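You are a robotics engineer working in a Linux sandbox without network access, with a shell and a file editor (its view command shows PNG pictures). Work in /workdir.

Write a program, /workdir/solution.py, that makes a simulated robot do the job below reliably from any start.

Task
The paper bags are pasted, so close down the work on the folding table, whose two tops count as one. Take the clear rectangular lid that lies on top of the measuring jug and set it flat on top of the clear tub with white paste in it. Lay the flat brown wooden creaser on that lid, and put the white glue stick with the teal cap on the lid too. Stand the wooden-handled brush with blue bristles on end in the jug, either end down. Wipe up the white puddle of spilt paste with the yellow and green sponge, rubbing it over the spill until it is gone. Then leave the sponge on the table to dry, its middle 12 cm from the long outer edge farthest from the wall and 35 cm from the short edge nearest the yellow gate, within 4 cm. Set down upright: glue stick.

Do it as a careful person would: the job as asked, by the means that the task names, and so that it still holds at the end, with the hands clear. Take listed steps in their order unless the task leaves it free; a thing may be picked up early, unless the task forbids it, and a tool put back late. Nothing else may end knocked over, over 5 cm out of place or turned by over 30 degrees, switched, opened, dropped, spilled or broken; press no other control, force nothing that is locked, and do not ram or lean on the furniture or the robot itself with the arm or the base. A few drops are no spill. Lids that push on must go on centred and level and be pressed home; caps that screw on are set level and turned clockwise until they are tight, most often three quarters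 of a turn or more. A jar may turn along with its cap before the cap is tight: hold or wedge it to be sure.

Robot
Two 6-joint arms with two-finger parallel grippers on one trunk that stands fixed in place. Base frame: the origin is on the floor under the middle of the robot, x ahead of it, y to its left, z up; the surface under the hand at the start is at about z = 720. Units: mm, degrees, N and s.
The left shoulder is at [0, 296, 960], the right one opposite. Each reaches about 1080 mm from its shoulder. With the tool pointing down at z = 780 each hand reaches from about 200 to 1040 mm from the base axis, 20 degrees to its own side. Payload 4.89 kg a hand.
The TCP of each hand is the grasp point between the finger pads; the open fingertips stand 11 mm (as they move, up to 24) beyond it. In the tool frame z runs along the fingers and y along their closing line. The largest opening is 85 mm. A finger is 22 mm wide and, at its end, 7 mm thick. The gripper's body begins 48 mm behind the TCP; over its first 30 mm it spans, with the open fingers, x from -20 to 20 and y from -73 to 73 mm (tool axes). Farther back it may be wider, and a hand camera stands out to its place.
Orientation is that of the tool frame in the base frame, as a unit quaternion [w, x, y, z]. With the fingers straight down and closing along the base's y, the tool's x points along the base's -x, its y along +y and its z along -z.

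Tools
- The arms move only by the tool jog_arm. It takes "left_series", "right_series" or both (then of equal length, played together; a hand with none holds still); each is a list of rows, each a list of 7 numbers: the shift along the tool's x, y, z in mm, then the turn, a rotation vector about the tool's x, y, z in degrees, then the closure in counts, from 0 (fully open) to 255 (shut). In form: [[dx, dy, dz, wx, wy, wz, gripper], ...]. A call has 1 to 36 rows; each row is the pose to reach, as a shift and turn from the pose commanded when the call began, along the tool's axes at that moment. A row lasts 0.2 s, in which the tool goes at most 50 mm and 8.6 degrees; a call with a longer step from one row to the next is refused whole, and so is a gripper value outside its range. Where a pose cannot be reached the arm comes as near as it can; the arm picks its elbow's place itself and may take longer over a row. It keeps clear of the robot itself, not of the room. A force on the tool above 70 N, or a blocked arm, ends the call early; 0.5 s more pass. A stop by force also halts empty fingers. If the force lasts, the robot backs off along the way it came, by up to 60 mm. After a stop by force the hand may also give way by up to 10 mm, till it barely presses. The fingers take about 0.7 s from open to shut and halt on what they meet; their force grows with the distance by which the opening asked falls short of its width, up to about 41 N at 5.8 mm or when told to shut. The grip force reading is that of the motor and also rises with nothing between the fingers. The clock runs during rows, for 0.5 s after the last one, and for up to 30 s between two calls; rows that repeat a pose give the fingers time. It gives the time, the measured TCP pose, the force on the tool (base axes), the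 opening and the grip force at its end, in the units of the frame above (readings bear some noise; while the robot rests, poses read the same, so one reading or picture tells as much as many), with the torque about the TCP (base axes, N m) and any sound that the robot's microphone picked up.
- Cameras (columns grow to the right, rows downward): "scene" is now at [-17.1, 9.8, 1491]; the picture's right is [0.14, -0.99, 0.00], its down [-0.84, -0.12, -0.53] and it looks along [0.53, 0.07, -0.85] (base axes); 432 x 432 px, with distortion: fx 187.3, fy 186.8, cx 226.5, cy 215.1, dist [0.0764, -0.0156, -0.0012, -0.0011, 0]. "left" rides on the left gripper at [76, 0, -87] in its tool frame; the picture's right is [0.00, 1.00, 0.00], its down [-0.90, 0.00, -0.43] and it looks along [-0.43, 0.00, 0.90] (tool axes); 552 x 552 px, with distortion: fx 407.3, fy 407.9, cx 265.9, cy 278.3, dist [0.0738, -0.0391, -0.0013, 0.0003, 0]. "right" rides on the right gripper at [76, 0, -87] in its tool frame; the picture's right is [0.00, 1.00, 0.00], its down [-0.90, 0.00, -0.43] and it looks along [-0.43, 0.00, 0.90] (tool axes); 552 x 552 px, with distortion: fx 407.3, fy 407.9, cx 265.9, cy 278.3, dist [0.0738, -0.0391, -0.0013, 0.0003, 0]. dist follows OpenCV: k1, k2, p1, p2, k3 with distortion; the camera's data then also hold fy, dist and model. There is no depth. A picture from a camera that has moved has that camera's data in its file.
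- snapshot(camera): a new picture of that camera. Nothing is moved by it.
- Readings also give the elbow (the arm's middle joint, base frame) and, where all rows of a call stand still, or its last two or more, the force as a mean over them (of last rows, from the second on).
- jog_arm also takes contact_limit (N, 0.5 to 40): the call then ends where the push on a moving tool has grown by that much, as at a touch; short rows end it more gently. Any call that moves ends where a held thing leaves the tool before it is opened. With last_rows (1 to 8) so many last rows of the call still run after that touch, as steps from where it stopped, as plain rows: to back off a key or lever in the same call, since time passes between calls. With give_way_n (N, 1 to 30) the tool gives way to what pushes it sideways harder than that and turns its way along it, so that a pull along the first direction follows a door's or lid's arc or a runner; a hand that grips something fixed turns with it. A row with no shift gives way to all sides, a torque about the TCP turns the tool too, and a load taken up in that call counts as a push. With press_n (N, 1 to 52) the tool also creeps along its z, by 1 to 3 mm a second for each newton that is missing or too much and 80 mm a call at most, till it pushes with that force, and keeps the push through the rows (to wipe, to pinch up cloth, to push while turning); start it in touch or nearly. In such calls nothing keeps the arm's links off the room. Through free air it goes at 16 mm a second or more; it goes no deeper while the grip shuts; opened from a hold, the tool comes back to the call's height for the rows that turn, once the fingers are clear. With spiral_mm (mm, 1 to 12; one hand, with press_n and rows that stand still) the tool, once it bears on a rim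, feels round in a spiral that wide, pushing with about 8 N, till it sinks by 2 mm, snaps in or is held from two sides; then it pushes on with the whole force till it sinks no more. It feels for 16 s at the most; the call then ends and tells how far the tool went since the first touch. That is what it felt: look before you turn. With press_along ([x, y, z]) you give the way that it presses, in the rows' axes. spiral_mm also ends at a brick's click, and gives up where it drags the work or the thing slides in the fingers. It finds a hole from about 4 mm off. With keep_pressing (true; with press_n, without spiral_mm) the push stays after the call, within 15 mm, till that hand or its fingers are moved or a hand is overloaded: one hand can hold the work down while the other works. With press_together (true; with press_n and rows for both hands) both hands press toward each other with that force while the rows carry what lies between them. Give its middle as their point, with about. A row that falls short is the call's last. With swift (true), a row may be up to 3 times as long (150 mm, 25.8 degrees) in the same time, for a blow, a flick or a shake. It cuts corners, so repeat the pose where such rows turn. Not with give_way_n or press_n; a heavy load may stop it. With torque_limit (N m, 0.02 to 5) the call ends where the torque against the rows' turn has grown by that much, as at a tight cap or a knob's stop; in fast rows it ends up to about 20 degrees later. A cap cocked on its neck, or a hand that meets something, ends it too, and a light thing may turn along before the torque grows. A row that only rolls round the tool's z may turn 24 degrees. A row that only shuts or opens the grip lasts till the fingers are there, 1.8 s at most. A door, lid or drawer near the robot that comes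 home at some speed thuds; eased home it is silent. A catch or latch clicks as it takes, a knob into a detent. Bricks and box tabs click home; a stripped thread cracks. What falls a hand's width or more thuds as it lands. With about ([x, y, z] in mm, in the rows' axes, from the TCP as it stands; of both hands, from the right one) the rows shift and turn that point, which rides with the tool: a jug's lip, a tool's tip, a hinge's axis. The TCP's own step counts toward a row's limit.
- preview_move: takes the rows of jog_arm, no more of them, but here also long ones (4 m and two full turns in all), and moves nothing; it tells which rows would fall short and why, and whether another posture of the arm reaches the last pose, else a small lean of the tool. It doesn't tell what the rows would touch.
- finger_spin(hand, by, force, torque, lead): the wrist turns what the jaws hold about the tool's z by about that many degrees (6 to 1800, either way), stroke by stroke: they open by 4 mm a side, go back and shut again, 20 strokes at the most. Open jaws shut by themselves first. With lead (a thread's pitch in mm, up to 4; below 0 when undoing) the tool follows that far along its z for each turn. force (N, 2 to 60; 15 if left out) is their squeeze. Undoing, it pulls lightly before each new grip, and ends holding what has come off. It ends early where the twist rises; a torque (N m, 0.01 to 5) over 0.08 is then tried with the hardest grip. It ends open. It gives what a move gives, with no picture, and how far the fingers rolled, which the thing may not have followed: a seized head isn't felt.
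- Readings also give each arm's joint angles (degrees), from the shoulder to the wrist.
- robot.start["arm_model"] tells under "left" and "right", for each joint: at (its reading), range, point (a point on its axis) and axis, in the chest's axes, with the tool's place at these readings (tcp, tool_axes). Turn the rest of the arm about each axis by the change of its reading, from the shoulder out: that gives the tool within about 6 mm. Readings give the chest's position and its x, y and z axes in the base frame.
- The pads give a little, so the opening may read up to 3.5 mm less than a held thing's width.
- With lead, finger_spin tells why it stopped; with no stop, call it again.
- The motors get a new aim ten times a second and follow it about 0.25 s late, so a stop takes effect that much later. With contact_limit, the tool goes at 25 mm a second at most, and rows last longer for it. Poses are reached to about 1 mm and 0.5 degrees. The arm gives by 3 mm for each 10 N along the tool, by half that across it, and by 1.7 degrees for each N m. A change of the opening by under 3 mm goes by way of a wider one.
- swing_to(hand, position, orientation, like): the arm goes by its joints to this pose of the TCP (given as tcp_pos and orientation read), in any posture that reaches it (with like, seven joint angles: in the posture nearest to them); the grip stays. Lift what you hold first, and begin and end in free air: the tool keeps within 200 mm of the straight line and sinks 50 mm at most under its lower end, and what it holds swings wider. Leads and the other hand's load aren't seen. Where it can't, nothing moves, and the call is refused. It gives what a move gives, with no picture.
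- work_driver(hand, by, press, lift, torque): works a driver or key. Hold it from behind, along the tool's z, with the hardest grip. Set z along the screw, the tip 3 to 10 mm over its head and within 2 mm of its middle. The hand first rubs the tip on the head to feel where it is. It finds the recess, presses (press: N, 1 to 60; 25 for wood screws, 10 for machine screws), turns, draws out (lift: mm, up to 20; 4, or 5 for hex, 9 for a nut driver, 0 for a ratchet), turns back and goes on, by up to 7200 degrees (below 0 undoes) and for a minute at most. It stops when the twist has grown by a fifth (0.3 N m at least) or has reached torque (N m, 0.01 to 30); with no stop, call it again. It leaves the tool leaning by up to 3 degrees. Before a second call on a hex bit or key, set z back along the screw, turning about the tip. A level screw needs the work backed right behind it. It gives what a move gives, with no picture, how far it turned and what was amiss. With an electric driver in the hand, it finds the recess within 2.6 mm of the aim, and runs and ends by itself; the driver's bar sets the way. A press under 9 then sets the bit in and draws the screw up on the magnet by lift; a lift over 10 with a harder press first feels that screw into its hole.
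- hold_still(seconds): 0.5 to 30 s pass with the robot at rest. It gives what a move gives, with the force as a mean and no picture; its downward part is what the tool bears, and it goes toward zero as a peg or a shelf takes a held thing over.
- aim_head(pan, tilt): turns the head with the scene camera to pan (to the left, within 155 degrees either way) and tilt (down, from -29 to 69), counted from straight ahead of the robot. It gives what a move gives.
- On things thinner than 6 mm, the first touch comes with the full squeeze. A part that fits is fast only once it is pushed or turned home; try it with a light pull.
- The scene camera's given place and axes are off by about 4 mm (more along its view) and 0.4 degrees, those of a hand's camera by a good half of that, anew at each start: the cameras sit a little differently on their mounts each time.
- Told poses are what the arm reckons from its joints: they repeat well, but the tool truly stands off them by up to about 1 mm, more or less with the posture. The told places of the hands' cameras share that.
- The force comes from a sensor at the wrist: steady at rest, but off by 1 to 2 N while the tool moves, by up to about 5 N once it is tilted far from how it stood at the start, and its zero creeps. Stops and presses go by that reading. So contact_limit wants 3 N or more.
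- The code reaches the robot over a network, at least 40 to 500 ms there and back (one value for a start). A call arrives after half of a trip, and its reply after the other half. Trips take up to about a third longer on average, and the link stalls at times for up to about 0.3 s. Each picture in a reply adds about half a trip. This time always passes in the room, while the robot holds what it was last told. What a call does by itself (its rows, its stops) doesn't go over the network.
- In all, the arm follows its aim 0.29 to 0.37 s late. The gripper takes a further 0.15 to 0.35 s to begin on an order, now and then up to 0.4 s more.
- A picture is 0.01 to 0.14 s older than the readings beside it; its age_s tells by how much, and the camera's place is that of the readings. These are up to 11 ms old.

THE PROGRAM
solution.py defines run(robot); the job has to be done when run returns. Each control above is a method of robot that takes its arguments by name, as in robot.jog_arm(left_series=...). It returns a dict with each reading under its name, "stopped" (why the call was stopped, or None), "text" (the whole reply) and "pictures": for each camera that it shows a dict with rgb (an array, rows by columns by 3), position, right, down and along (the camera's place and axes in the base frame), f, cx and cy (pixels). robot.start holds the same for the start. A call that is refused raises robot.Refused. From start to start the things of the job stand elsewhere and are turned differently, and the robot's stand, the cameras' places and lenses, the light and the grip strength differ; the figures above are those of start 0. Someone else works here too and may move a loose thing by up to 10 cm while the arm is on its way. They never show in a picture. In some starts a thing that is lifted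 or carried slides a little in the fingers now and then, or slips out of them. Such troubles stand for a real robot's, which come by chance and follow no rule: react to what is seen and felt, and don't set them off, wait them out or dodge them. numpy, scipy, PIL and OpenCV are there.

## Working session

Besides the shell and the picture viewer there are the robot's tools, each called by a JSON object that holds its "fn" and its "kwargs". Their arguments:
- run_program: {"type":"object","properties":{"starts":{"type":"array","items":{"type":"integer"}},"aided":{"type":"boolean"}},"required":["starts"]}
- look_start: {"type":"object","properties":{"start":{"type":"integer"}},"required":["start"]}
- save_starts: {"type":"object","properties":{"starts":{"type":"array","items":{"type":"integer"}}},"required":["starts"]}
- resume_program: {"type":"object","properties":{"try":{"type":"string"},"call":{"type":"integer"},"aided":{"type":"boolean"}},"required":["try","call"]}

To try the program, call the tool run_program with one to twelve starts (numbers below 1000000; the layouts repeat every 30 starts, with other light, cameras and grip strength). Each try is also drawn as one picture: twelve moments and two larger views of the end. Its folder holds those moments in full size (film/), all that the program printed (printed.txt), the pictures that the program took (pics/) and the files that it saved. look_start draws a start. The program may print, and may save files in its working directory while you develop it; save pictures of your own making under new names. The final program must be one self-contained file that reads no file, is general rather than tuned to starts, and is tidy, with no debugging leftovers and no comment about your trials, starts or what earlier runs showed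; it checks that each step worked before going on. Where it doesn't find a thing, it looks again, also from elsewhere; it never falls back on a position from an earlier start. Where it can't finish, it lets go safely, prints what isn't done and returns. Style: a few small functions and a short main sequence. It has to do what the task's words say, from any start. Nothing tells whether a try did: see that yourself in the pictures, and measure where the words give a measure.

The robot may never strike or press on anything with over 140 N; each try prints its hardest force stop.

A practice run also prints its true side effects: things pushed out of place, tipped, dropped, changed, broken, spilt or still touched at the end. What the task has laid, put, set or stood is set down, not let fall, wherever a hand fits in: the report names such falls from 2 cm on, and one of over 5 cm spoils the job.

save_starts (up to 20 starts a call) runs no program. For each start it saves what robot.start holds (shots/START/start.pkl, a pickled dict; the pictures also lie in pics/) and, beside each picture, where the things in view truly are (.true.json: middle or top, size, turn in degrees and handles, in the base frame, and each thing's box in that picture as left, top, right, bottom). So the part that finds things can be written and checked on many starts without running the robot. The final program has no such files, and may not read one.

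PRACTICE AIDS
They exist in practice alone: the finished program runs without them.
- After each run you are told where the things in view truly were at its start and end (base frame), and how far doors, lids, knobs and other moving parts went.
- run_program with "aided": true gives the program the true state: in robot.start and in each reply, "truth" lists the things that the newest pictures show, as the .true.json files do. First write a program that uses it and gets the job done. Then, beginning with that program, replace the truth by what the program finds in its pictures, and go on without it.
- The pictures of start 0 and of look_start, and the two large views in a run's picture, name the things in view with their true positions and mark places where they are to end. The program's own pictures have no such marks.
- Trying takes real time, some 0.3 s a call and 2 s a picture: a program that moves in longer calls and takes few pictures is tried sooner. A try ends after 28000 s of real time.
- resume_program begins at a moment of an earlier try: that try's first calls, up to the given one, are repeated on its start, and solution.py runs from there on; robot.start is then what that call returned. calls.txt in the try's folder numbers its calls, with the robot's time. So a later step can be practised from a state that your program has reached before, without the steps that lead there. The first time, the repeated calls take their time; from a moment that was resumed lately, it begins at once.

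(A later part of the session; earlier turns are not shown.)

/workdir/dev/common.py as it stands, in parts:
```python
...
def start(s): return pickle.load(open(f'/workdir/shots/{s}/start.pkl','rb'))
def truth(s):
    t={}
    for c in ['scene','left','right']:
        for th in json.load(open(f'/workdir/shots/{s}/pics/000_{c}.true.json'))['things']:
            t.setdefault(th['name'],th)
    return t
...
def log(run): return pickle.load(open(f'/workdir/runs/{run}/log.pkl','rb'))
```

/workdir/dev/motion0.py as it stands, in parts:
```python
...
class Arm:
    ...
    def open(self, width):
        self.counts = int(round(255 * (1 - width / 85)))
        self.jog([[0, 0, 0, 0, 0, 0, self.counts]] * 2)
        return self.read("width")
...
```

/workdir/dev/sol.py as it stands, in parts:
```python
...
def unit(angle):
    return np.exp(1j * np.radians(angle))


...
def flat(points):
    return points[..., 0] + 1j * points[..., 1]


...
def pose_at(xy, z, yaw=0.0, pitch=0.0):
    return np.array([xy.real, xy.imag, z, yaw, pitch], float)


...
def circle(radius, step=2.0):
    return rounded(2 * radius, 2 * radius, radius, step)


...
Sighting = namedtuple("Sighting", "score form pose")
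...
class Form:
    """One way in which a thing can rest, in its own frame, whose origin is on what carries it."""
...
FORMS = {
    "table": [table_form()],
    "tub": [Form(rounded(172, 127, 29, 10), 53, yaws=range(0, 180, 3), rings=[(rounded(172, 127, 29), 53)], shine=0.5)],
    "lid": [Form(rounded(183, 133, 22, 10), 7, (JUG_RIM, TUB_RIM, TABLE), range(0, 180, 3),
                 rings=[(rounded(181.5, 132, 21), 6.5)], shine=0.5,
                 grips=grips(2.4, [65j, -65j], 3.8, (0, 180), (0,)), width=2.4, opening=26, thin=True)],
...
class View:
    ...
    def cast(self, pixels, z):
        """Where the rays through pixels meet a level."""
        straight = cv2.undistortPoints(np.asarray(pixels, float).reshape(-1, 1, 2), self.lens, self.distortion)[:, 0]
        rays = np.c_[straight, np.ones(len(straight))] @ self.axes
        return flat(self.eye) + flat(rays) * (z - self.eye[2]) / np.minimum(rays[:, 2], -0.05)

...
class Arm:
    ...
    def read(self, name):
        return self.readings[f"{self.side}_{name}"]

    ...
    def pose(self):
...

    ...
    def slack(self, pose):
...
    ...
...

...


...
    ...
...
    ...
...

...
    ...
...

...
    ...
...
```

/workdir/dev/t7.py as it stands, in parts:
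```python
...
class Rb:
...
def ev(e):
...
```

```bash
    for channel in (tones.mean(2) / 0.01, (tones[..., 2] - tones[..., 0]) / 0.006):
        dx, dy = np.nan_to_num(np.gradient(channel))
        field, power = field + (dx + 1j * dy) ** 2, power + dx ** 2 + dy ** 2
    edge = ndimage.gaussian_filter(field, 1) / ndimage.gaussian_filter(power, 1)
    xx, xy, yy = [ndimage.gaussian_filter(tones[..., 2], 1.3, (2 - k, k), truncate=3) for k in range(3)]
    ridge = np.nan_to_num((yy - xx - 2j * xy) * (xx + yy < 0) / 0.01)
    field = (1 - shine) * edge + shine * ridge / np.sqrt(1 + abs(ridge) ** 2)
    return np.where(np.isnan(tones[..., 0]), np.nan, field)


def ring_votes(field, ring, normals, yaws):
    """How well a ring fits a line field at every yaw and every second point."""
    spectrum = fft.fft2(ndimage.gaussian_filter(np.nan_to_num(field), 1.2)[::2, ::2].astype(np.complex64))
    votes = []
    for turn in unit(yaws):
        stamp, at = np.zeros_like(spectrum), np.round(ring * turn / 2)
        np.add.at(stamp, (at.real.astype(int), at.imag.astype(int)), normals * turn ** 2)
        votes.append(fft.ifft2(spectrum * fft.fft2(stamp).conj()).real)
    return np.array(votes)


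def match_rings(view, form, level, centre, radius, yaws, share):
    """Yields sightings of a colourless thing, scored by the weaker half of its lines."""
    half = 2 * fft.next_fast_len(int(radius + max(abs(ring).max() for ring, _ in form.rings)) // 2 + 4)
    layers = [(line_field(view.tones(grid(centre, half), level + z), form.shine), ring,
               -np.exp(2j * np.angle(np.gradient(ring)))) for ring, z in form.rings]
    votes, shifts = sum(ring_votes(*layer, yaws) for layer in layers), grid(0, half, 2)
    best = votes.max(0) * (abs(shifts) <= radius)
    peaks = np.argwhere((best == ndimage.maximum_filter(best, 5)) & (best > 0))

    def support(fit):
        turn, size, parts = unit(fit[2]), 1 + 0.025 * np.tanh(fit[3] / 3), []
        for field, ring, normals in layers:
            at = ring * turn * size + flat(fit) + half * (1 + 1j)
            parts.append((ndimage.map_coordinates(field, [at.real, at.imag], order=1) / (normals * turn ** 2)).real)
        return np.concatenate(parts)

    for i, j in peaks[np.argsort(-best[tuple(peaks.T)])[:4]]:
        fit = np.array([shifts[i, j].real, shifts[i, j].imag, yaws[votes[:, i, j].argmax()], 0.0])
        options = dict(initial_simplex=np.vstack([fit, fit + np.eye(4)]), xatol=0.1, fatol=0.2)
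        fit = optimize.minimize(lambda q: -np.nansum(support(q)), fit, method="Nelder-Mead", options=options).x
        along = support(fit)
        shown = along[~np.isnan(along)]
        if len(shown) > share * len(along):
            weaker = np.sort(ndimage.uniform_filter1d(shown, 15, mode="wrap"))[:len(shown) // 2]
            yield Sighting(weaker.mean() / form.quality, form, pose_at(centre + flat(fit), level, fit[2]))


def match_blobs(view, form, level, yaws, share):
    """Yields sightings of a coloured thing, scored by how well its shadow fits a patch in all directions."""
    ways, turns, eye = unit(np.arange(0, 360, 10)), unit(yaws)[:, None], flat(view.eye)
    spread = (view.eye[2] - level) / (view.eye[2] - level - form.marks[:, 2])
    for blob in view.blobs(form.hues):
        border = view.cast(blob, level)
        extents = (border[:, None] / ways).real
        whole = ~view.cut[blob[:, 1], blob[:, 0]][extents.argmax(0)]
        if whole.mean() < share:
            continue
        centres = np.full(turns.shape, border.mean())
        for _ in range(8):
            shadow = eye + (centres + turns * flat(form.marks) - eye) * spread
            excess = extents.max(0) - (shadow[..., None] / ways).real.max(1)
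            excess = np.where(whole, excess, np.maximum(excess, 0))
            centres += 2 * (excess * ways).mean(1, keepdims=True) / spread.mean()
        error = np.sqrt((excess ** 2).sum(1) / whole.sum())
        if form.pale:
            spot = view.tones(centres + turns * form.pale[0], level + form.pale[2])[:, 0, 2]
            error += 2 * np.nan_to_num(np.fmax.reduce(spot) - spot, nan=1)
        best = error.argmin()
        yield Sighting(3.5 / error[best], form, pose_at(centres[best, 0], level, yaws[best]))


def sightings(view, form, level, centre, radius, yaws, share):
    """Good matches of a form near a point, of which at least a share is in sight."""
    yaws = np.array(yaws, float)
    found = (match_rings(view, form, level, centre, radius, yaws, share) if form.rings
             else match_blobs(view, form, level, yaws, share))
    return [s for s in found if s.score > 1 and abs(flat(s.pose) - centre) <= radius]


def white_patches(view, points, usable):
    """Yields the patches on a grid of points of the table that are much lighter than it, and if each is whole."""
    blue = np.where(usable, view.tones(points, TABLE)[..., 2], np.nan)
    if np.isnan(blue).all():
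        return
    labels, count = ndimage.label(ndimage.binary_opening(blue > np.nanpercentile(blue, 35) + 0.25))
    cut = set(labels[ndimage.binary_dilation(np.isnan(blue), iterations=2)])
    for label in range(1, count + 1):
        yield points[labels == label], label not in cut


# Moving

class Arm:
    """One arm, moved by poses in the base frame."""

    def __init__(self, robot, side):
        self.robot, self.side, self.readings = robot, side, dict(robot.start)
        self.sign = 1 if side == "left" else -1
        self.base = 60 + 420j * self.sign
        self.opening = 85.0
        self.load = None

    def read(self, name):
        return self.readings[f"{self.side}_{name}"]

    def frame(self):
        return Rotation.from_quat(np.roll(self.read("orientation"), -1)).as_matrix()

    def pose(self):
        frame, joints = self.frame(), self.read("joint angles")
        yaw = np.angle(flat(frame[:, 1]) / 1j, deg=True)
        pitch = np.degrees(np.arctan2((flat(frame[:, 2]) / unit(yaw)).real, -frame[2, 2]))
        wound = joints[0] - joints[6]
        return np.array([*self.read("tcp_pos"), wound + wrap(yaw - wound), pitch])

    def azimuth(self, xy):
        """The direction of the upright plane in which the arm bends to bring its wrist to a point."""
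        away = xy - self.base
        return np.angle(away, deg=True) + self.sign * np.degrees(np.arcsin(134 / max(abs(away), 134)))

    def wound(self, pose):
        """The same pose, with the yaw at which the wrist is least twisted."""
        azimuth = self.azimuth(flat(placed(pose, [0, 0, 242])))
        return np.r_[pose[:3], azimuth + wrap(pose[3] - azimuth), pose[4]]

    def slack(self, pose):
        """About how far a pose is inside the arm's reach, the wrist's twist and the room left by the trunk."""
        wrist = placed(pose, [0, 0, 242])
        azimuth = self.azimuth(flat(wrist))
        link = np.cross(solid(1j * unit(azimuth), 0), axes(pose)[:, 2])
        end = wrist - 100 * link / np.linalg.norm(link)
        reach = np.hypot(((flat(end) - self.base) / unit(azimuth)).real, end[2] - 960)
        return min(817 - reach, 2 * (168 - abs(pose[3] - azimuth)), abs(flat(wrist)) - 200)

    def drawn_in(self, pose):
        """The pose, drawn toward the shoulder if it is just out of reach."""
        inward = -unit(self.azimuth(flat(pose)))
        nearer = (pose + pose_at(inward * distance, 0) for distance in range(0, 200, 5))
        return next((p for p in nearer if self.slack(p) > 0), pose)

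    def jog(self, rows, **options):
        counts = int(round(255 * (1 - self.opening / 85)))
        series = [[*map(float, row), counts] for row in rows]
        self.readings.update(self.robot.jog_arm(**{f"{self.side}_series": series}, **options))
        return self.readings["stopped"]

    def move(self, *poses, step=45, **options):
        """Follows straight lines through poses and tells why it stopped early, if it did."""
        path = [self.pose()]
        for pose in poses:
            change = pose - path[-1]
            count = np.ceil(max(np.linalg.norm(change[:3]) / step, np.hypot(*change[3:]) / 7.5, 1))
            path += list(np.linspace(path[-1], pose, int(count) + 1)[1:])
        path = path[1:] + path[-1:]
        while path:
            here, frame = self.pose(), self.frame()
            part = [p for p in path[:36] if np.hypot(*(p[3:] - here[3:])) < 170]
            turns = Rotation.from_matrix([frame.T @ axes(p) * [-1, 1, -1] for p in part]).as_rotvec(degrees=True)
            stopped = self.jog(np.c_[(np.array(part)[:, :3] - here[:3]) @ frame, turns], **options)
            if self.load and not self.holds(self.load.form):
                self.load = None
                raise Mishap("it slipped out of the fingers")
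            if stopped:
                return stopped
            path = path[len(part):]

    def go(self, *poses, step=45):
        """Moves through free air and makes sure of arriving."""
        if self.move(*poses, step=step) or np.linalg.norm(self.pose() - poses[-1]) > 10:
            raise Mishap("the arm did not get where it was sent")

    def travel(self, pose):
        """Goes to a pose by way of the free air above all the things."""
        above = [self.drawn_in(raised(p, max(0, FREE_AIR - p[2]))) for p in (self.pose(), pose)]
        self.go(*above, pose, step=30 if self.load else 45)

    def feel_down(self, pose, beyond):
        """Sinks to a pose and slowly on beyond it; tells how far above the pose it met something, or None."""
        way = [raised(pose, height) for height in np.arange(7, -beyond - 0.1, -1.4)]
        return self.pose()[2] - pose[2] if self.move(*way, contact_limit=4) else None

    def set_opening(self, opening):
        self.opening = opening
        self.jog(np.zeros((2, 6)))

    def holds(self, form):
        return abs(self.read("width") - form.width) < min(0.6 * form.width, 9) and self.read("grip_force") > 1.5

    def view(self):
        picture = self.robot.snapshot(camera=self.side)["pictures"][self.side]
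        corners = [list(product(*box.T)) for box in hand_boxes(self.read("width"))[:4]]
        return View(picture, placed(self.pose(), np.reshape(corners, (2, -1, 3))))

    def viewpoint(self, xy, height, yaw=None):
        """A pose with the camera at a height over a point, or as nearly over it as the arm reaches."""
        options = [(0, yaw)] if yaw is not None else []
        for lean, yaw in options + [(lean, self.azimuth(xy)) for lean in range(0, 50, 6)]:
            eye = xy - (height - TABLE) * np.tan(np.radians(lean)) * unit(yaw)
            pose = self.wound(anchored(CAMERA, pose_at(eye, height, yaw, lean - 13)))
            if self.slack(pose) > 10:
                break
        return pose

    def park(self):
        self.opening = 85.0
        home = pose_at(420 + 460j * self.sign, 1080)
        if np.linalg.norm(self.pose() - home) > 20:
            self.travel(home)


Plan = namedtuple("Plan", "cost arm grip pose")
Load = namedtuple("Load", "name form grip source")


def holding(thing, grip):
    """The pose of a hand that has this grip on a thing."""
    return np.r_[placed(thing, grip.pose[:3]), thing[3:] + grip.pose[3:]]


def held(hand, grip):
    """The pose of a thing on which a hand has this grip."""
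    return anchored(grip.pose[:3], np.r_[hand[:3], hand[3:] - grip.pose[3:]])


class Bench:
    """What is known of the table and the things on it, and the ways to look at them."""

    def __init__(self, robot):
        self.robot = robot
        self.arms = [Arm(robot, "left"), Arm(robot, "right")]
        self.arm = self.arms[1]
        self.seen = {}
        self.paper = np.empty((0, 3))
        self.spill = None
        self.failed_grips = []

    def place_of(self, name):
        if name not in self.seen:
            raise Stuck(f"the {name} was not found")
        return self.seen[name].pose

    def corner(self):
        """The table's outer corner on the robot's side and toward the gate, which is on its right."""
        return anchored([125, 150, 0], self.place_of("table"))

    def on_table(self, xy, margin=0):
        away = within(self.corner(), xy) - TABLE_SIZE / 2
        return (abs(away.real) < TABLE_SIZE.real / 2 - margin) & (abs(away.imag) < TABLE_SIZE.imag / 2 - margin)

    def over(self, name, xy, margin=0):
        """Whether points lie within the outline of a thing, grown by a margin."""
        if name not in self.seen:
            return np.zeros(np.shape(xy), bool)
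        away, outline = within(self.place_of(name), xy), self.seen[name].form.outline
        return (abs(away.real) < outline.real.max() + margin) & (abs(away.imag) < outline.imag.max() + margin)

    def plausible(self, name, pose):
        if name == "table":
            return True
        if pose[2] in (TUB_RIM, LID_FLOOR):
            return self.over("tub", flat(pose))
        return self.on_table(flat(pose), -20) and not (name == "lid" and self.over("tub", flat(pose), -40))

    def nearest(self, xy):
        return self.arms[int(xy.imag < 0)]

    def use(self, arm):
        """Makes room for one arm by parking the other, unless that one holds something."""
        for other in self.arms:
            if other is not arm and not other.load:
                other.park()
        self.arm = arm

    def look(self, arm, xy, height, yaw=None):
        self.use(arm)
        if not arm.load:
            arm.opening = 85.0
        arm.travel(arm.viewpoint(xy, max(height, FREE_AIR + 105), yaw))
        return arm.view()

    def spot(self, name, views, levels=None):
        """Looks for a thing in views and keeps the best sighting; tells whether there was one."""
        found = []
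        for view, form in product(views, FORMS[name]):
            for level in levels or form.levels:
                depth = view.eye[2] - level - form.height
                centre = view.cast([view.lens[0, 2], 200], level)[0]
                radius = depth * (0.5 if form.rings else 2)
                found += sightings(view, form, level, centre, radius, form.yaws, 0.85)
        best = max((s for s in found if self.plausible(name, s.pose)), key=lambda s: s.score, default=None)
        if best:
            self.seen[name] = best
            if name == "lid" and best.pose[2] == JUG_RIM:
                self.seen["jug"] = Sighting(1, FORMS["jug"][0], pose_at(flat(best.pose), TABLE))
        return best is not None

    def survey(self, shift=0j):
        """Views from high over all the table; a hand that holds something stays where it is."""
        stations = [(self.nearest(xy), xy + shift) for xy in STATIONS]
        return [self.look(arm, xy, TABLE + 510) for arm, xy in stations if not arm.load]

    def take_stock(self):
        """Finds the table, the things on it, the piles of paper and the spill."""
        names = ["table", "tub", "lid", "creaser", "glue stick", "brush", "sponge"]
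        for shift in (0, 70 - 70j, -60 + 80j):
            views = self.survey(shift)
            names = [name for name in names if not self.spot(name, views, FORMS[name][0].levels[:1])]
            for view in views:
                self.spot_white(view)
            if not names and self.spill is not None:
                break

    def spot_white(self, view):
        """Big white patches are paper; a small round one away from the tub is the spill."""
        points = grid(flat(view.eye), 450, 3)
        for patch, whole in white_patches(view, points, self.on_table(points, 15)):
            area, span = 9 * len(patch), 2 * abs(patch - patch.mean()).max()
            if area > 15000:
                self.paper = np.vstack([self.paper, prism(patch[::29], PAPER_TOP, PAPER_TOP - 50, PAPER_TOP - 100)])
            elif whole and area > max(2000, 0.35 * span ** 2) and not self.over("tub", patch.mean()):
                if self.spill is None or len(patch) > len(self.spill):
                    self.spill = patch

    def close_up(self, name, arm, yaw):
        """A view from straight over the thing that shows it, or None."""
        for _ in range(3):
            before = self.place_of(name)
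            view = self.look(arm, flat(before), before[2] + self.seen[name].form.height + 290, yaw)
            if not self.spot(name, [view]):
                return None
            if abs(flat(self.place_of(name) - before)) < 40:
                break
        return view

    def find(self, name, arm=None, yaw=None):
        """Measures a thing's place from close by; if it is not there, looks from higher up, then all over."""
        xy = flat(self.place_of(name))
        arm = arm or (self.arm if abs(xy - self.arm.base) < 830 else self.nearest(xy))
        searches = (lambda: [self.look(arm, xy, TABLE + 540)], self.survey, lambda: self.survey(70 - 70j))
        view = self.close_up(name, arm, yaw)
        for search in searches:
            if not view and self.spot(name, search()):
                view = self.close_up(name, arm if arm.load else self.nearest(flat(self.place_of(name))), yaw)
        if not view:
            raise Stuck(f"the {name} was not found")
        return view

    def still_there(self, name, view):
        _, form, pose = self.seen[name]
        return bool(sightings(view, form, pose[2], flat(pose), 9, [pose[3]], 0.25))

    def stains(self, arm):
        """The points around the spill's place that still have paste on them."""
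        centre = self.spill.mean()
        view, points = self.look(arm, centre, TABLE), grid(centre, 130)
        usable = self.on_table(points, 20) & ~self.over("tub", points, 25)
        patches = [patch for patch, _ in white_patches(view, points, usable)]
        near = [patch for patch in patches if abs(patch.mean() - self.spill).min() < 40]
        return np.concatenate([np.empty(0), *near])


class Handler(Bench):
    """Plans how to take and set down the things, and does it."""

    def obstacles(self, name):
        """The other things as clouds of points; the last is the paper, whose height is only a guess."""
        return [cloud(s) for other, s in self.seen.items() if other not in (name, "table")] + [self.paper]

    def gaps(self, clouds, pose, opening, load=None):
        """How far each cloud keeps from the hand and from what it holds."""
        bodies = [(pose, hand_boxes(opening))]
        if load:
            corners = prism(load.form.outline, 0, load.form.height)
            bodies.append((held(pose, load.grip), np.array([[corners.min(0), corners.max(0)]])))
        nearby = [points[abs(flat(points) - flat(pose)) < 280] for points in clouds]
        return np.array([min(clearance(points, *body) for body in bodies) for points in nearby])

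    def strain(self, arm, clouds, pose, opening, load=None):
        """How awkward it is to come down to a pose; infinite if it cannot be done."""
        slack = min(arm.slack(pose), arm.slack(raised(pose, 50)))
        if slack < 0:
            return np.inf
        gaps = self.gaps(clouds, pose, opening, load)
        if gaps[:-1].min(initial=0) < -10:
            return np.inf
        crowding = np.maximum(25 - gaps, 0) ** 2
        twist = abs(pose[3] - arm.azimuth(flat(pose)))
        return crowding[:-1].sum() + crowding[-1] / 4 + max(30 - slack, 0) ** 2 / 4 + twist / 4

    def drying_spot(self):
        return flat(placed(self.corner(), solid(DRYING_SPOT, 0)))

    def goals(self, name, form):
        """The poses in which a thing may be left."""
        host = self.place_of(HOSTS[name]) if name in HOSTS else pose_at(self.drying_spot(), TABLE)
        spots, level, yaws = {
            "lid": ([0], TUB_RIM, (0, 180)),
            "creaser": ([27, -27], LID_FLOOR, range(0, 360, 30)),
            "glue stick": ([54, -54, 54 + 25j, 54 - 25j, -54 + 25j, -54 - 25j], LID_FLOOR, range(0, 360, 30)),
            "brush": ([0], JUG_FLOOR, range(0, 360, 15)),
            "sponge": ([0], TABLE, range(0, 360, 30)),
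        }[name]
        goals = [pose_at(flat(host) + spot * unit(host[3]), level, host[3] + yaw) for spot, yaw in product(spots, yaws)]
        return [anchored(form.foot, goal + [0, 0, 0, 0, 90]) for goal in goals] if form.foot else goals

    def plan_release(self, arm, load, clouds):
        poses = [arm.wound(holding(goal, load.grip)) for goal in self.goals(load.name, load.form)]
        costs = [self.strain(arm, clouds, pose, load.form.opening, load) + abs(pose[3] - load.source[3]) / 4
                 for pose in poses]
        return Plan(min(costs), arm, load.grip, poses[np.argmin(costs)])

    def plan_grip(self, name, arms):
        """The arm and grip with which a thing is best taken and then set down where it belongs."""
        place, form, clouds, plans = self.place_of(name), self.seen[name].form, self.obstacles(name), []
        for arm in arms:
            options = []
            for grip in form.grips:
                pose = arm.wound(holding(place, grip))
                failures = sum(grip is failed for failed in self.failed_grips)
                cost = self.strain(arm, clouds, pose, form.opening) + grip.cost + 150 * failures
                options.append(Plan(cost + 30 * (arm is not self.arm), arm, grip, pose))
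            for plan in sorted(options, key=lambda p: p.cost)[:6]:
                release = self.plan_release(arm, Load(name, form, plan.grip, plan.pose), clouds)
                plans.append(plan._replace(cost=plan.cost + release.cost))
        best = min(plans, key=lambda p: p.cost)
        if best.cost == np.inf:
            raise Stuck(f"no hand can take the {name} to its place")
        return best

    def carry(self, arm, pose):
        """Takes the load to a pose, no higher than it must to pass over the other things."""
        here, clouds = arm.pose(), self.obstacles(arm.load.name)
        way = np.linspace(here, pose, 14)
        for height in np.arange(max(here[2] + 20, pose[2]), FREE_AIR + 150, 15):
            way[:, 2] = height
            if all(self.gaps(clouds, p, arm.load.form.width, arm.load).min() > 15 for p in way):
                break
        arm.go(raised(here, 4), raised(here, 15), arm.drawn_in(way[0]), arm.drawn_in(way[-1]), pose, step=28)

    def approach(self, name, come_near):
        """Comes near a thing and makes sure that it is still where it was seen; else finds it and comes again."""
        trusted = False
        for _ in range(4):
            plan = come_near()
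            if trusted or self.still_there(name, plan.arm.view()):
                return plan
            before = self.place_of(name)
            self.find(name, plan.arm, plan.pose[3])
            trusted = abs(flat(self.place_of(name) - before)) < 6
        raise Mishap(f"the {name} does not stay put")

    def pick(self, name, arms=None):
        """Takes a thing and tells which arm holds it."""
        def hover():
            plan = self.plan_grip(name, arms or self.arms)
            self.use(plan.arm)
            plan.arm.opening = self.seen[name].form.opening
            plan.arm.travel(raised(plan.pose, 50))
            return plan

        self.find(name, arms and arms[0])
        _, arm, grip, pose = self.approach(name, hover)
        form = self.seen[name].form
        self.failed_grips.append(grip)
        growth = (tip(form.width) - tip(form.opening)) * unit(pose[4]).real + 0.4
        met = arm.feel_down(raised(pose, -growth), 5) if form.thin else arm.feel_down(pose, 0)
        if form.thin and met is not None and met < 4:
            arm.move(raised(arm.pose(), growth))
        elif form.thin or met is not None:
            raise Mishap(f"the fingers did not get down beside the {name}")
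        arm.set_opening(form.width if form.soft else 0)
        if not arm.holds(form):
            raise Mishap(f"the fingers missed the {name}")
        self.failed_grips.pop()
        arm.load = Load(name, form, grip, arm.pose())
        return arm

    def lower(self, arm):
        """Brings the load to its place and down until it bears there."""
        load = arm.load

        def hover():
            plan = self.plan_release(arm, load, self.obstacles(load.name))
            if plan.cost == np.inf:
                raise Mishap(f"the {load.name} cannot be set down with this grip")
            goal = held(plan.pose, load.grip)
            height = JUG_RIM + 30 if load.name == "brush" else goal[2] + 45
            self.carry(arm, holding(pose_at(flat(goal), height, goal[3]), load.grip))
            return plan

        pose = (self.approach(HOSTS[load.name], hover) if load.name in HOSTS else hover()).pose
        if load.form.foot:
            above = raised(pose, 165 if load.name == "brush" else 25)
            level = arm.pose()
            arm.go(raised(level, max(0, above[2] - level[2] - 40)), above, step=28)
        met = arm.feel_down(pose, 12)
        if met is None or met > 22:
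            raise Mishap(f"the {load.name} did not come down where it should")

    def release(self, arm):
        """Opens the fingers and draws them back from the load."""
        load, arm.load = arm.load, None
        self.seen[load.name] = Sighting(1, load.form, held(arm.pose(), load.grip))
        arm.set_opening(load.form.opening)
        here = arm.pose()
        arm.go(arm.drawn_in(anchored([0, 0, -50], here)), step=25)

    def let_go(self):
        """Puts back whatever a hand still holds, and opens the empty hands."""
        for arm in self.arms:
            if arm.load:
                source = arm.load.source
                arm.travel(raised(source, 30))
                arm.feel_down(source, 12)
                self.release(arm)
            elif arm.opening < arm.read("width") + 3 < 80:
                arm.set_opening(min(arm.read("width") + 25, 85))

    def strokes(self, arm, stain):
        """Hand poses that take the sponge to and fro over a stain, keeping clear of the other things."""
        load, clouds, options = arm.load, self.obstacles("sponge")[:-1], []
        for yaw in (0, 90, 45, -45):
            local, way = stain / unit(yaw), []
            middle, reach = (local.real.min() + local.real.max()) / 2, max(np.ptp(local.real) / 2 - 20, 5)
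            lane = np.arange(local.imag.min() - 15, local.imag.max() + 25, 15)
            for index, x in enumerate(np.linspace(middle - reach, middle + reach, 2 + int(reach // 20))):
                way += [pose_at((x + 1j * y) * unit(yaw), load.source[2], yaw) for y in lane[::(-1) ** index]]
            clear = [p for p in way if arm.slack(p) > 0 and self.gaps(clouds, p, load.form.width, load).min() > 10]
            options.append((len(clear) / len(way) - abs(yaw) / 1000, clear))
        return max(options, key=lambda option: option[0])[1]

    def rub(self, arm, stain):
        way = self.strokes(arm, stain)
        if not way:
            raise Stuck("the sponge cannot get at the spill")
        self.use(arm)
        self.carry(arm, raised(way[0], 20))
        if arm.feel_down(way[0], 12) is None:
            raise Mishap("the sponge did not meet the table")
        level = arm.pose()[2] - way[0][2]
        arm.move(*[raised(pose, level) for pose in way + way[-2::-1]], step=16, press_n=6)


# The steps, each with its check

def lid_is_on(bench):
    view = bench.find("tub")
    if not bench.spot("lid", [view], [TUB_RIM]):
        return False
    off = bench.place_of("lid") - bench.place_of("tub")
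    return abs(flat(off)) < 9 and abs(wrap(off[3], 180)) < 6


def is_on_lid(bench, name):
    view = bench.find("lid")
    if bench.place_of("lid")[2] != TUB_RIM:
        raise Stuck("the lid is not on the tub")
    if not bench.spot(name, [view]):
        return False
    _, form, pose = bench.seen[name]
    return pose[2] == LID_FLOOR and not form.foot and bench.over("lid", flat(pose), -25)


def brush_is_in(bench):
    view = bench.find("jug")
    heads = [view.cast(blob, JUG_FLOOR + 25).mean() for blob in view.blobs(FORMS["brush"][0].hues[:1])]
    return any(abs(head - flat(bench.place_of("jug"))) < 45 for head in heads)


def sponge_is_laid(bench):
    if bench.spill is None:
        raise Stuck("the spill was not found")
    bench.find("sponge", bench.nearest(bench.spill.mean()))
    return bench.wiped and abs(flat(bench.place_of("sponge")) - bench.drying_spot()) < 15


def put(bench, name):
    arm = bench.pick(name)
    bench.lower(arm)
    bench.release(arm)


def stand_brush(bench):
    arm = bench.pick("brush")
    bench.lower(arm)
    form, grip = arm.load.form, arm.load.grip
    brush = held(arm.pose(), grip)
    foot = placed(brush, form.foot) + [0, 0, 0.5]
    leaning = [holding(anchored(form.foot, np.r_[foot, brush[3], 90 - lean]), grip) for lean in range(3, 19, 3)]
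    arm.go(*leaning)
    bench.release(arm)


def wipe_up(bench):
    centre = bench.spill.mean()
    arm = bench.pick("sponge", [bench.nearest(centre)])
    watcher = next(other for other in bench.arms if other is not arm)
    stain = bench.spill
    for _ in range(0 if bench.wiped else 5):
        bench.rub(arm, stain)
        bench.carry(arm, pose_at(centre + 270j * arm.sign, arm.load.source[2] + 60))
        stain = bench.stains(watcher)
        if len(stain) < 40:
            bench.wiped = True
            break
    bench.use(arm)
    bench.lower(arm)
    bench.release(arm)


STEPS = (
    ("lid on the tub", lid_is_on, lambda bench: put(bench, "lid")),
    ("creaser on the lid", lambda bench: is_on_lid(bench, "creaser"), lambda bench: put(bench, "creaser")),
    ("glue stick on the lid", lambda bench: is_on_lid(bench, "glue stick"), lambda bench: put(bench, "glue stick")),
    ("brush in the jug", brush_is_in, stand_brush),
    ("spill wiped and sponge laid out", sponge_is_laid, wipe_up),
)


def ensure(bench, is_done, do):
    """Tries a step until its check passes."""
    for tried in range(TRIES + 1):
        try:
            bench.let_go()
            if is_done(bench):
                return
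            if tried < TRIES:
                do(bench)
        except (Mishap, bench.robot.Refused) as mishap:
            print("Trying again:", mishap)
    raise Stuck("it did not work in several tries")


def run(robot):
    bench = Handler(robot)
    bench.wiped = False
    bench.take_stock()
    for title, is_done, do in STEPS:
        try:
            ensure(bench, is_done, do)
        except Stuck as reason:
            print(f"Not done: {title} ({reason})")
    bench.let_go()
    for arm in bench.arms:
        arm.park()
E
cat > t7.py <<'E'
from common import *
import sol
from sol import *
np.set_printoptions(suppress=True,linewidth=200)
class Rb:
    def __init__(s,d): s.start=d
def ev(e):
    corners = [list(product(*box.T)) for box in hand_boxes(e['width'])[:4]]
    return View(e['pic'], placed(e['pose'], np.reshape(corners, (2, -1, 3))))
N={'tub':'paste tub','lid':'tub lid','creaser':'wooden creaser','glue stick':'glue stick','brush':'paste brush','sponge':'sponge'}
if __name__=='__main__':
  for s in range(12):
    t=truth(s); b=Handler(Rb(start(s))); views=[ev(e) for e in log(f'008_start{s}')[:5]]
    out=[]
    for n in ['table','tub','lid','creaser','glue stick','brush','sponge']:
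        ok=b.spot(n,views,FORMS[n][0].levels[:1])
        if not ok: out.append(f'{n} NONE'); continue
        S=b.seen[n]
        c=flat(np.array(t[N[n]]['centre'])) if n!='table' else flat(np.array(t['folding table']['top']))-427-600j+125+150j
        out.append(f"{n[:3]} f{FORMS[n].index(S.form)} {S.score:.1f} e{abs(flat(S.pose)-c):.0f}")
    for v in views: b.spot_white(v)
    tb=flat(np.array(t['folding table']['top']))
    print(s,' | '.join(out),'spill',None if b.spill is None else (np.round(b.spill.mean()-tb),len(b.spill)*9),len(b.paper))
E
time python t7.py
```

```text
0 tab f0 2.0 e4 | tub f0 2.1 e4 | lid f0 1.7 e5 | cre f0 3.8 e1 | glu f0 5.5 e5 | bru f0 2.5 e4 | spo f0 4.3 e4 spill (np.complex128(-285+55j), 5778) 3063
1 tab f0 1.8 e2 | tub f0 2.1 e3 | lid f0 2.0 e3 | cre f0 3.3 e8 | glu f0 9.8 e3 | bru f0 3.8 e4 | spo f0 6.1 e4 spill (np.complex128(-283+66j), 5094) 1794
2 tab f0 1.9 e2 | tub f0 2.1 e3 | lid NONE | cre f0 5.3 e1 | glu f0 7.2 e5 | bru f0 3.5 e4 | spo f0 5.1 e5 spill (np.complex128(-282+54j), 5940) 1296
3 tab f0 1.9 e1 | tub f0 1.9 e3 | lid NONE | cre f0 3.8 e2 | glu f0 9.2 e6 | bru f0 4.4 e7 | spo f0 5.3 e1 spill (np.complex128(-284+53j), 5904) 1194
4 tab f0 2.4 e4 | tub f0 2.1 e2 | lid NONE | cre f0 4.2 e6 | glu f0 7.2 e7 | bru f0 4.1 e1 | spo f0 5.9 e1 spill (np.complex128(-281+54j), 5787) 1629
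5 tab f0 1.9 e1 | tub f0 2.1 e1 | lid f0 1.9 e1 | cre f0 4.3 e7 | glu f0 9.8 e3 | bru f0 3.1 e2 | spo f0 3.8 e1 spill (np.complex128(-281+57j), 5598) 1956
6 tab f0 1.5 e2 | tub f0 2.1 e1 | lid NONE | cre f0 6.9 e4 | glu f0 6.7 e5 | bru f0 2.6 e4 | spo f0 4.9 e3 spill (np.complex128(-278+55j), 5985) 1140
7 tab f0 2.5 e7 | tub f0 2.1 e2 | lid f0 1.7 e3 | cre f0 5.0 e3 | glu f0 7.3 e3 | bru f0 3.2 e4 | spo f0 6.4 e1 spill (np.complex128(-281+58j), 5877) 1710
8 tab f0 2.4 e2 | tub f0 2.0 e4 | lid f0 1.9 e1 | cre f0 3.2 e5 | glu f0 5.7 e5 | bru f0 3.0 e3 | spo f0 5.4 e1 spill (np.complex128(-279+55j), 5949) 1386
9 tab f0 2.5 e2 | tub f0 2.1 e2 | lid f0 1.8 e4 | cre f0 4.0 e7 | glu f0 7.6 e4 | bru f0 2.9 e4 | spo f0 4.5 e5 spill (np.complex128(-284+54j), 5607) 2880
10 tab f0 1.6 e2 | tub f0 2.1 e3 | lid f0 1.8 e2 | cre f0 5.0 e4 | glu f0 8.1 e0 | bru f0 2.7 e4 | spo f0 4.5 e3 spill (np.complex128(-283+61j), 5688) 2898
11 tab f0 2.0 e4 | tub f0 2.1 e5 | lid f0 1.9 e5 | cre f0 4.6 e5 | glu f0 6.1 e1 | bru f0 2.6 e1 | spo f0 6.0 e1 spill (np.complex128(-281+59j), 5616) 2778
real	1m48.817s
user	1m42.485s
sys	0m7.742s
```

```bash
cd /workdir/dev && python - <<'E'
s=open('sol.py').read()
s=s.replace("centre = view.cast([view.lens[0, 2], 200], level)[0]\n                radius = depth * (0.5 if form.rings else 2)","centre = view.cast([view.lens[0, 2], 250], level + form.height)[0]\n                radius = depth * (0.62 if form.rings else 2)")
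open('sol.py','w').write(s)
E
cat > t8.py <<'E'
from t7 import *
import sys,time
b0=Handler(Rb(start(0))); views=[ev(e) for e in log('008_start0')[:5]]
b0.spot('table',views[1:2]); b0.spot('tub',views[3:4])
for v in views: b0.spot_white(v)
tb0=np.array(truth(0)['folding table']['top'])
def bench(s,rng=None):
    t=truth(s); b=Handler(Rb(start(s))); tb=np.array(t['folding table']['top'])
    b.seen['table']=Sighting(1,FORMS['table'][0],pose_at(flat(tb)-302-450j,720))
    b.paper=b0.paper+tb-tb0; b.spill=b0.spill+flat(tb-tb0)
    for n,m in N.items():
        c=flat(np.array(t[m]['centre'])); y=t[m].get('yaw',0)
        if n=='creaser': c+=(3.3+1.4j)*unit(y); y+=35.5
        if n=='brush': y+=180
        if n=='sponge':
            k=flat(np.array(t[m]['corners'])); y=np.angle(max(k[1]-k[0],k[2]-k[1],key=abs),deg=True)
        b.seen[n]=Sighting(1,FORMS[n][0],pose_at(c,865 if n=='lid' else 720,y))
    b.seen['jug']=Sighting(1,FORMS['jug'][0],pose_at(flat(b.seen['lid'].pose),720))
    return b
def sim(b,names=('lid','creaser','glue stick','brush','sponge'),verbose=True):
    out=[]
    for n in names:
        try: p=b.plan_grip(n,b.arms if n!='sponge' else b.arms[:1])
        except Stuck as e: out.append(f'{n} STUCK'); continue
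        f=b.seen[n].form; ld=Load(n,f,p.grip,p.pose); cl=b.obstacles(n); r=b.plan_release(p.arm,ld,cl)
        g=b.gaps(cl,p.pose,f.opening); g2=b.gaps(cl,r.pose,f.opening); b.arm=p.arm
        x=''
        if n=='sponge': x=f' strokes {len(b.strokes.__func__(b,type("A",(),dict(load=ld,slack=p.arm.slack)),b.spill))}'
        out.append(f"{n[:3]} {p.arm.side[0]} c{p.cost:.0f} y{p.pose[3]:.0f}>{r.pose[3]:.0f} p{p.pose[4]:.0f} g{min(99,g[:-1].min()):.0f}/{min(99,g[-1]):.0f}>{min(99,g2[:-1].min()):.0f} s{min(99,p.arm.slack(p.pose)):.0f}>{min(99,p.arm.slack(r.pose)):.0f}"+x)
        b.seen[n]=Sighting(1,f,held(r.pose,p.grip))
        if n=='brush': b.seen[n]=Sighting(1,Form(circle(70,10),210),pose_at(flat(b.seen['jug'].pose),720))
    return out
if __name__=='__main__':
  for s in range(30):
    t0=time.time(); print(s,' | '.join(o.ljust(44) for o in sim(bench(s))),f'{time.time()-t0:.1f}s')
E
python t8.py
```

```text
0 lid r c1107 y67>7 p0 g4/85>11 s99>99         | cre r c1299 y66>37 p0 g22/99>5 s79>99        | glu l c1244 y-32>-83 p0 g99/29>54 s99>99     | bru l c1536 y32>-45 p-15 g8/98>12 s99>99     | spo l c31 y-101>-90 p0 g81/99>60 s99>99 strokes 27 2.5s
1 lid r c1103 y85>83 p0 g4/99>11 s99>83        | cre l c1431 y-52>-37 p0 g68/5>3 s99>99       | glu l c1411 y91>8 p15 g73/8>45 s99>99        | bru l c968 y38>-45 p-30 g30/99>22 s99>99     | spo l c12 y-45>-30 p0 g71/99>79 s99>99 strokes 20 2.3s
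2 lid r c1105 y8>88 p0 g4/99>11 s99>99         | cre r c1936 y74>28 p0 g19/99>10 s64>99       | glu l c1273 y0>-17 p0 g82/52>54 s99>99       | bru l c1057 y86>-30 p-30 g17/99>22 s99>99    | spo l c30 y30>-30 p0 g34/99>52 s99>99 strokes 20 2.4s
3 lid r c1104 y-59>-2 p0 g4/99>11 s99>45       | cre r c1344 y91>28 p10 g99/99>7 s41>99       | glu r c1980 y40>-77 p0 g49/95>54 s54>68      | bru l c1022 y-166>-45 p-30 g99/99>22 s99>99  | spo l c41 y55>-30 p0 g99/99>99 s99>99 strokes 20 1.7s
4 lid r c1101 y79>74 p0 g4/99>11 s99>99        | cre l c1377 y38>14 p10 g99/17>4 s99>99       | glu l c1320 y88>29 p15 g99/14>49 s99>99      | bru l c963 y-98>-45 p-30 g75/99>22 s29>99    | spo l c110 y-70>-60 p0 g18/99>99 s99>99 strokes 20 2.6s
5 lid r c1102 y-63>-12 p0 g4/99>11 s99>99      | cre l c1475 y-82>-42 p0 g99/2>6 s99>99       | glu l c1229 y-12>-42 p0 g28/44>54 s99>99     | bru r c1389 y-94>-15 p-45 g7/99>20 s99>99    | spo l c68 y-63>0 p0 g34/90>52 s99>99 strokes 20 2.8s
6 lid r c1108 y-30>-79 p0 g4/99>11 s99>99      | cre r c1404 y-52>11 p-20 g21/99>9 s99>99     | glu l c1252 y44>-34 p0 g99/30>54 s99>99      | bru l c974 y-133>-45 p-30 g90/99>22 s99>99   | spo l c48 y-89>-0 p0 g99/99>52 s99>99 strokes 20 2.7s
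7 lid r c1120 y-79>-64 p0 g4/99>11 s99>96      | cre l c1349 y-23>-4 p0 g20/37>3 s99>99       | glu l c1205 y3>-4 p0 g41/37>54 s99>99        | bru l c999 y107>-30 p-30 g43/99>22 s80>99    | spo l c479 y-45>-30 p0 g9/99>26 s99>99 strokes 20 2.8s
8 lid r c1124 y-77>-36 p0 g4/99>11 s99>71      | cre l c1321 y32>24 p0 g37/35>9 s99>99        | glu l c1196 y33>-6 p0 g77/22>54 s99>87       | bru r c1015 y129>15 p-30 g47/99>21 s99>99    | spo l c45 y-55>-30 p0 g68/99>33 s99>99 strokes 20 2.5s
9 lid r c1113 y102>46 p0 g4/99>11 s99>99       | cre r c1303 y92>76 p0 g46/46>6 s71>99        | glu l c1343 y-86>-29 p0 g99/12>54 s99>99     | bru r c1005 y-102>-15 p-30 g55/99>21 s99>99  | spo l c53 y3>-30 p0 g52/99>44 s99>99 strokes 20 2.9s
10 lid r c1121 y105>57 p0 g4/99>11 s99>99       | cre l c1356 y18>-3 p10 g84/24>4 s99>99       | glu l c1286 y90>-3 p0 g88/10>54 s99>99       | bru r c1019 y119>0 p-30 g71/99>21 s99>99     | spo l c51 y-82>-60 p0 g71/99>83 s99>99 strokes 20 2.9s
11 lid r c1113 y58>91 p0 g4/99>11 s99>99        | cre r c1300 y84>31 p0 g26/42>10 s63>99       | glu r c1249 y40>16 p0 g27/39>54 s35>50       | bru r c1049 y-137>-15 p-30 g18/99>21 s28>99  | spo l c47 y-77>-60 p0 g99/99>83 s99>99 strokes 20 3.1s
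12 lid r c1121 y88>122 p0 g4/99>11 s99>99       | cre r c1285 y18>32 p0 g56/96>6 s34>99        | glu l c1213 y-8>-28 p0 g41/30>54 s99>68      | bru r c1010 y-104>-0 p-30 g59/99>21 s99>99   | spo l c62 y35>-30 p0 g99/99>74 s99>99 strokes 20 3.0s
13 lid r c1131 y90>90 p0 g4/99>11 s99>99        | cre l c1338 y26>-0 p0 g99/17>6 s99>99        | glu l c1304 y6>-0 p0 g99/6>54 s42>87         | bru l c970 y-126>-45 p-30 g56/99>22 s99>99   | spo l c14 y-4>-30 p0 g45/99>66 s99>99 strokes 20 3.0s
14 lid r c1112 y91>48 p0 g4/99>11 s99>99        | cre l c1315 y-21>-12 p0 g99/57>3 s99>80      | glu l c1493 y87>63 p15 g99/1>49 s99>99       | bru l c972 y-132>-60 p-30 g92/99>22 s56>64   | spo l c12 y-20>-30 p0 g99/99>23 s99>99 strokes 20 3.0s
15 lid r c1115 y112>104 p0 g4/99>11 s99>99      | cre l c1334 y-64>-46 p0 g65/35>3 s99>99      | glu l c1249 y-39>-16 p0 g27/93>54 s99>99     | bru l c2159 y69>-30 p-30 g-9/99>22 s99>99    | spo l c30 y-82>-30 p0 g31/99>38 s99>99 strokes 20 3.2s
16 lid r c1077 y-4>22 p0 g4/99>11 s99>67        | cre l c1323 y-42>-38 p0 g99/52>3 s99>99      | glu l c1257 y2>-38 p0 g71/43>54 s99>70       | bru l c954 y-88>-45 p-30 g41/99>22 s99>99    | spo l c26 y-84>-60 p0 g43/99>99 s99>99 strokes 20 2.7s
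17 lid r c1108 y15>77 p0 g4/99>11 s99>99        | cre l c1457 y-44>-43 p0 g17/9>10 s99>99      | glu l c1322 y-10>2 p15 g99/17>44 s73>99      | bru l c995 y85>-45 p-30 g29/99>22 s99>99     | spo l c13 y-53>-60 p0 g86/99>73 s99>99 strokes 20 2.6s
18 lid r c1113 y20>101 p0 g4/99>11 s99>99       | cre l c1311 y-23>-19 p0 g37/70>9 s99>99      | glu l c1225 y62>-34 p0 g99/23>54 s99>99      | bru l c956 y-87>-60 p-30 g22/99>22 s99>99    | spo l c10 y-57>-60 p0 g36/99>47 s99>99 strokes 20 2.7s
19 lid r c1156 y81>90 p0 g4/99>11 s99>99        | cre r c1319 y42>30 p10 g99/88>8 s61>99       | glu l c1301 y4>-45 p15 g99/17>48 s72>99      | bru l c1002 y103>-30 p-30 g96/99>22 s82>99   | spo l c26 y-91>-90 p0 g39/99>52 s99>99 strokes 15 2.9s
20 lid r c1122 y-62>61 p0 g4/90>11 s99>99       | cre r c1318 y40>31 p10 g62/89>3 s46>99       | glu l c1273 y-36>-44 p0 g99/21>54 s77>99     | bru l c1150 y-73>-45 p-15 g17/99>12 s31>99   | spo l c19 y3>-30 p0 g59/99>25 s99>99 strokes 20 2.8s
21 lid r c1105 y76>83 p0 g4/99>11 s99>99        | cre l c1358 y86>53 p0 g99/21>4 s99>99        | glu l c1253 y17>23 p0 g99/20>54 s99>93       | bru r c1009 y-110>-15 p-30 g43/99>21 s99>99  | spo l c51 y-78>-60 p0 g99/99>68 s99>99 strokes 20 2.6s
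22 lid r c1114 y88>11 p0 g4/99>11 s99>99        | cre l c1309 y-3>-19 p0 g28/69>6 s99>99       | glu l c1238 y-82>-19 p0 g99/18>54 s99>99     | bru r c1030 y148>0 p-30 g32/99>21 s99>99     | spo l c61 y29>-30 p0 g65/99>41 s99>99 strokes 27 2.5s
23 lid r c1097 y-57>-16 p0 g4/99>11 s99>99      | cre l c1521 y112>74 p-10 g99/4>8 s31>85      | glu l c1210 y12>-76 p0 g99/31>54 s99>99      | bru l c997 y88>-30 p-30 g53/99>22 s85>89     | spo l c23 y6>-0 p0 g39/99>51 s99>99 strokes 20 2.7s
24 lid r c1106 y94>76 p0 g4/99>11 s99>99        | cre l c1338 y-66>-44 p0 g99/27>9 s99>99      | glu l c1213 y13>-44 p0 g36/26>54 s55>99      | bru l c965 y-113>-45 p-30 g40/99>22 s99>99   | spo l c13 y-49>-30 p0 g52/99>34 s99>99 strokes 20 2.6s
25 lid r c1087 y37>16 p0 g4/99>11 s99>73        | cre l c1430 y114>16 p0 g23/9>8 s99>99        | glu l c1197 y22>16 p0 g99/26>54 s99>99       | bru l c1002 y-187>-45 p-30 g32/99>22 s61>99  | spo l c6 y-26>-30 p0 g24/99>90 s99>99 strokes 20 2.7s
26 lid r c1110 y-77>-23 p0 g4/99>11 s99>99      | cre r c1293 y-6>7 p0 g54/50>3 s48>99         | glu r c1243 y26>37 p0 g31/41>54 s32>99       | bru r c1044 y64>-0 p-30 g16/99>21 s99>99     | spo l c67 y-112>-90 p0 g76/99>57 s99>99 strokes 20 2.6s
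27 lid r c1120 y118>90 p0 g4/99>11 s99>99       | cre r c1316 y-47>-30 p0 g99/55>3 s31>99      | glu l c1281 y5>-15 p0 g99/19>54 s99>99       | bru l c1810 y2>-30 p-15 g-1/99>11 s99>99     | spo l c28 y-91>-60 p0 g49/99>50 s99>99 strokes 20 2.6s
28 lid r c1079 y-18>21 p0 g4/99>11 s99>99       | cre l c1357 y40>21 p0 g99/14>8 s51>99        | glu l c1243 y-51>-54 p0 g30/76>54 s99>99     | bru r c969 y-16>-15 p-30 g24/78>21 s99>99    | spo l c42 y-53>-60 p0 g95/99>69 s99>99 strokes 20 2.9s
29 lid r c1091 y43>67 p0 g4/99>11 s99>99        | cre r c1319 y41>37 p10 g72/99>3 s30>99       | glu l c1274 y-1>-23 p0 g77/36>54 s99>99      | bru l c1592 y-76>-45 p-15 g3/99>12 s99>99    | spo l c35 y-94>-90 p0 g40/99>24 s99>99 strokes 20 2.6s
```

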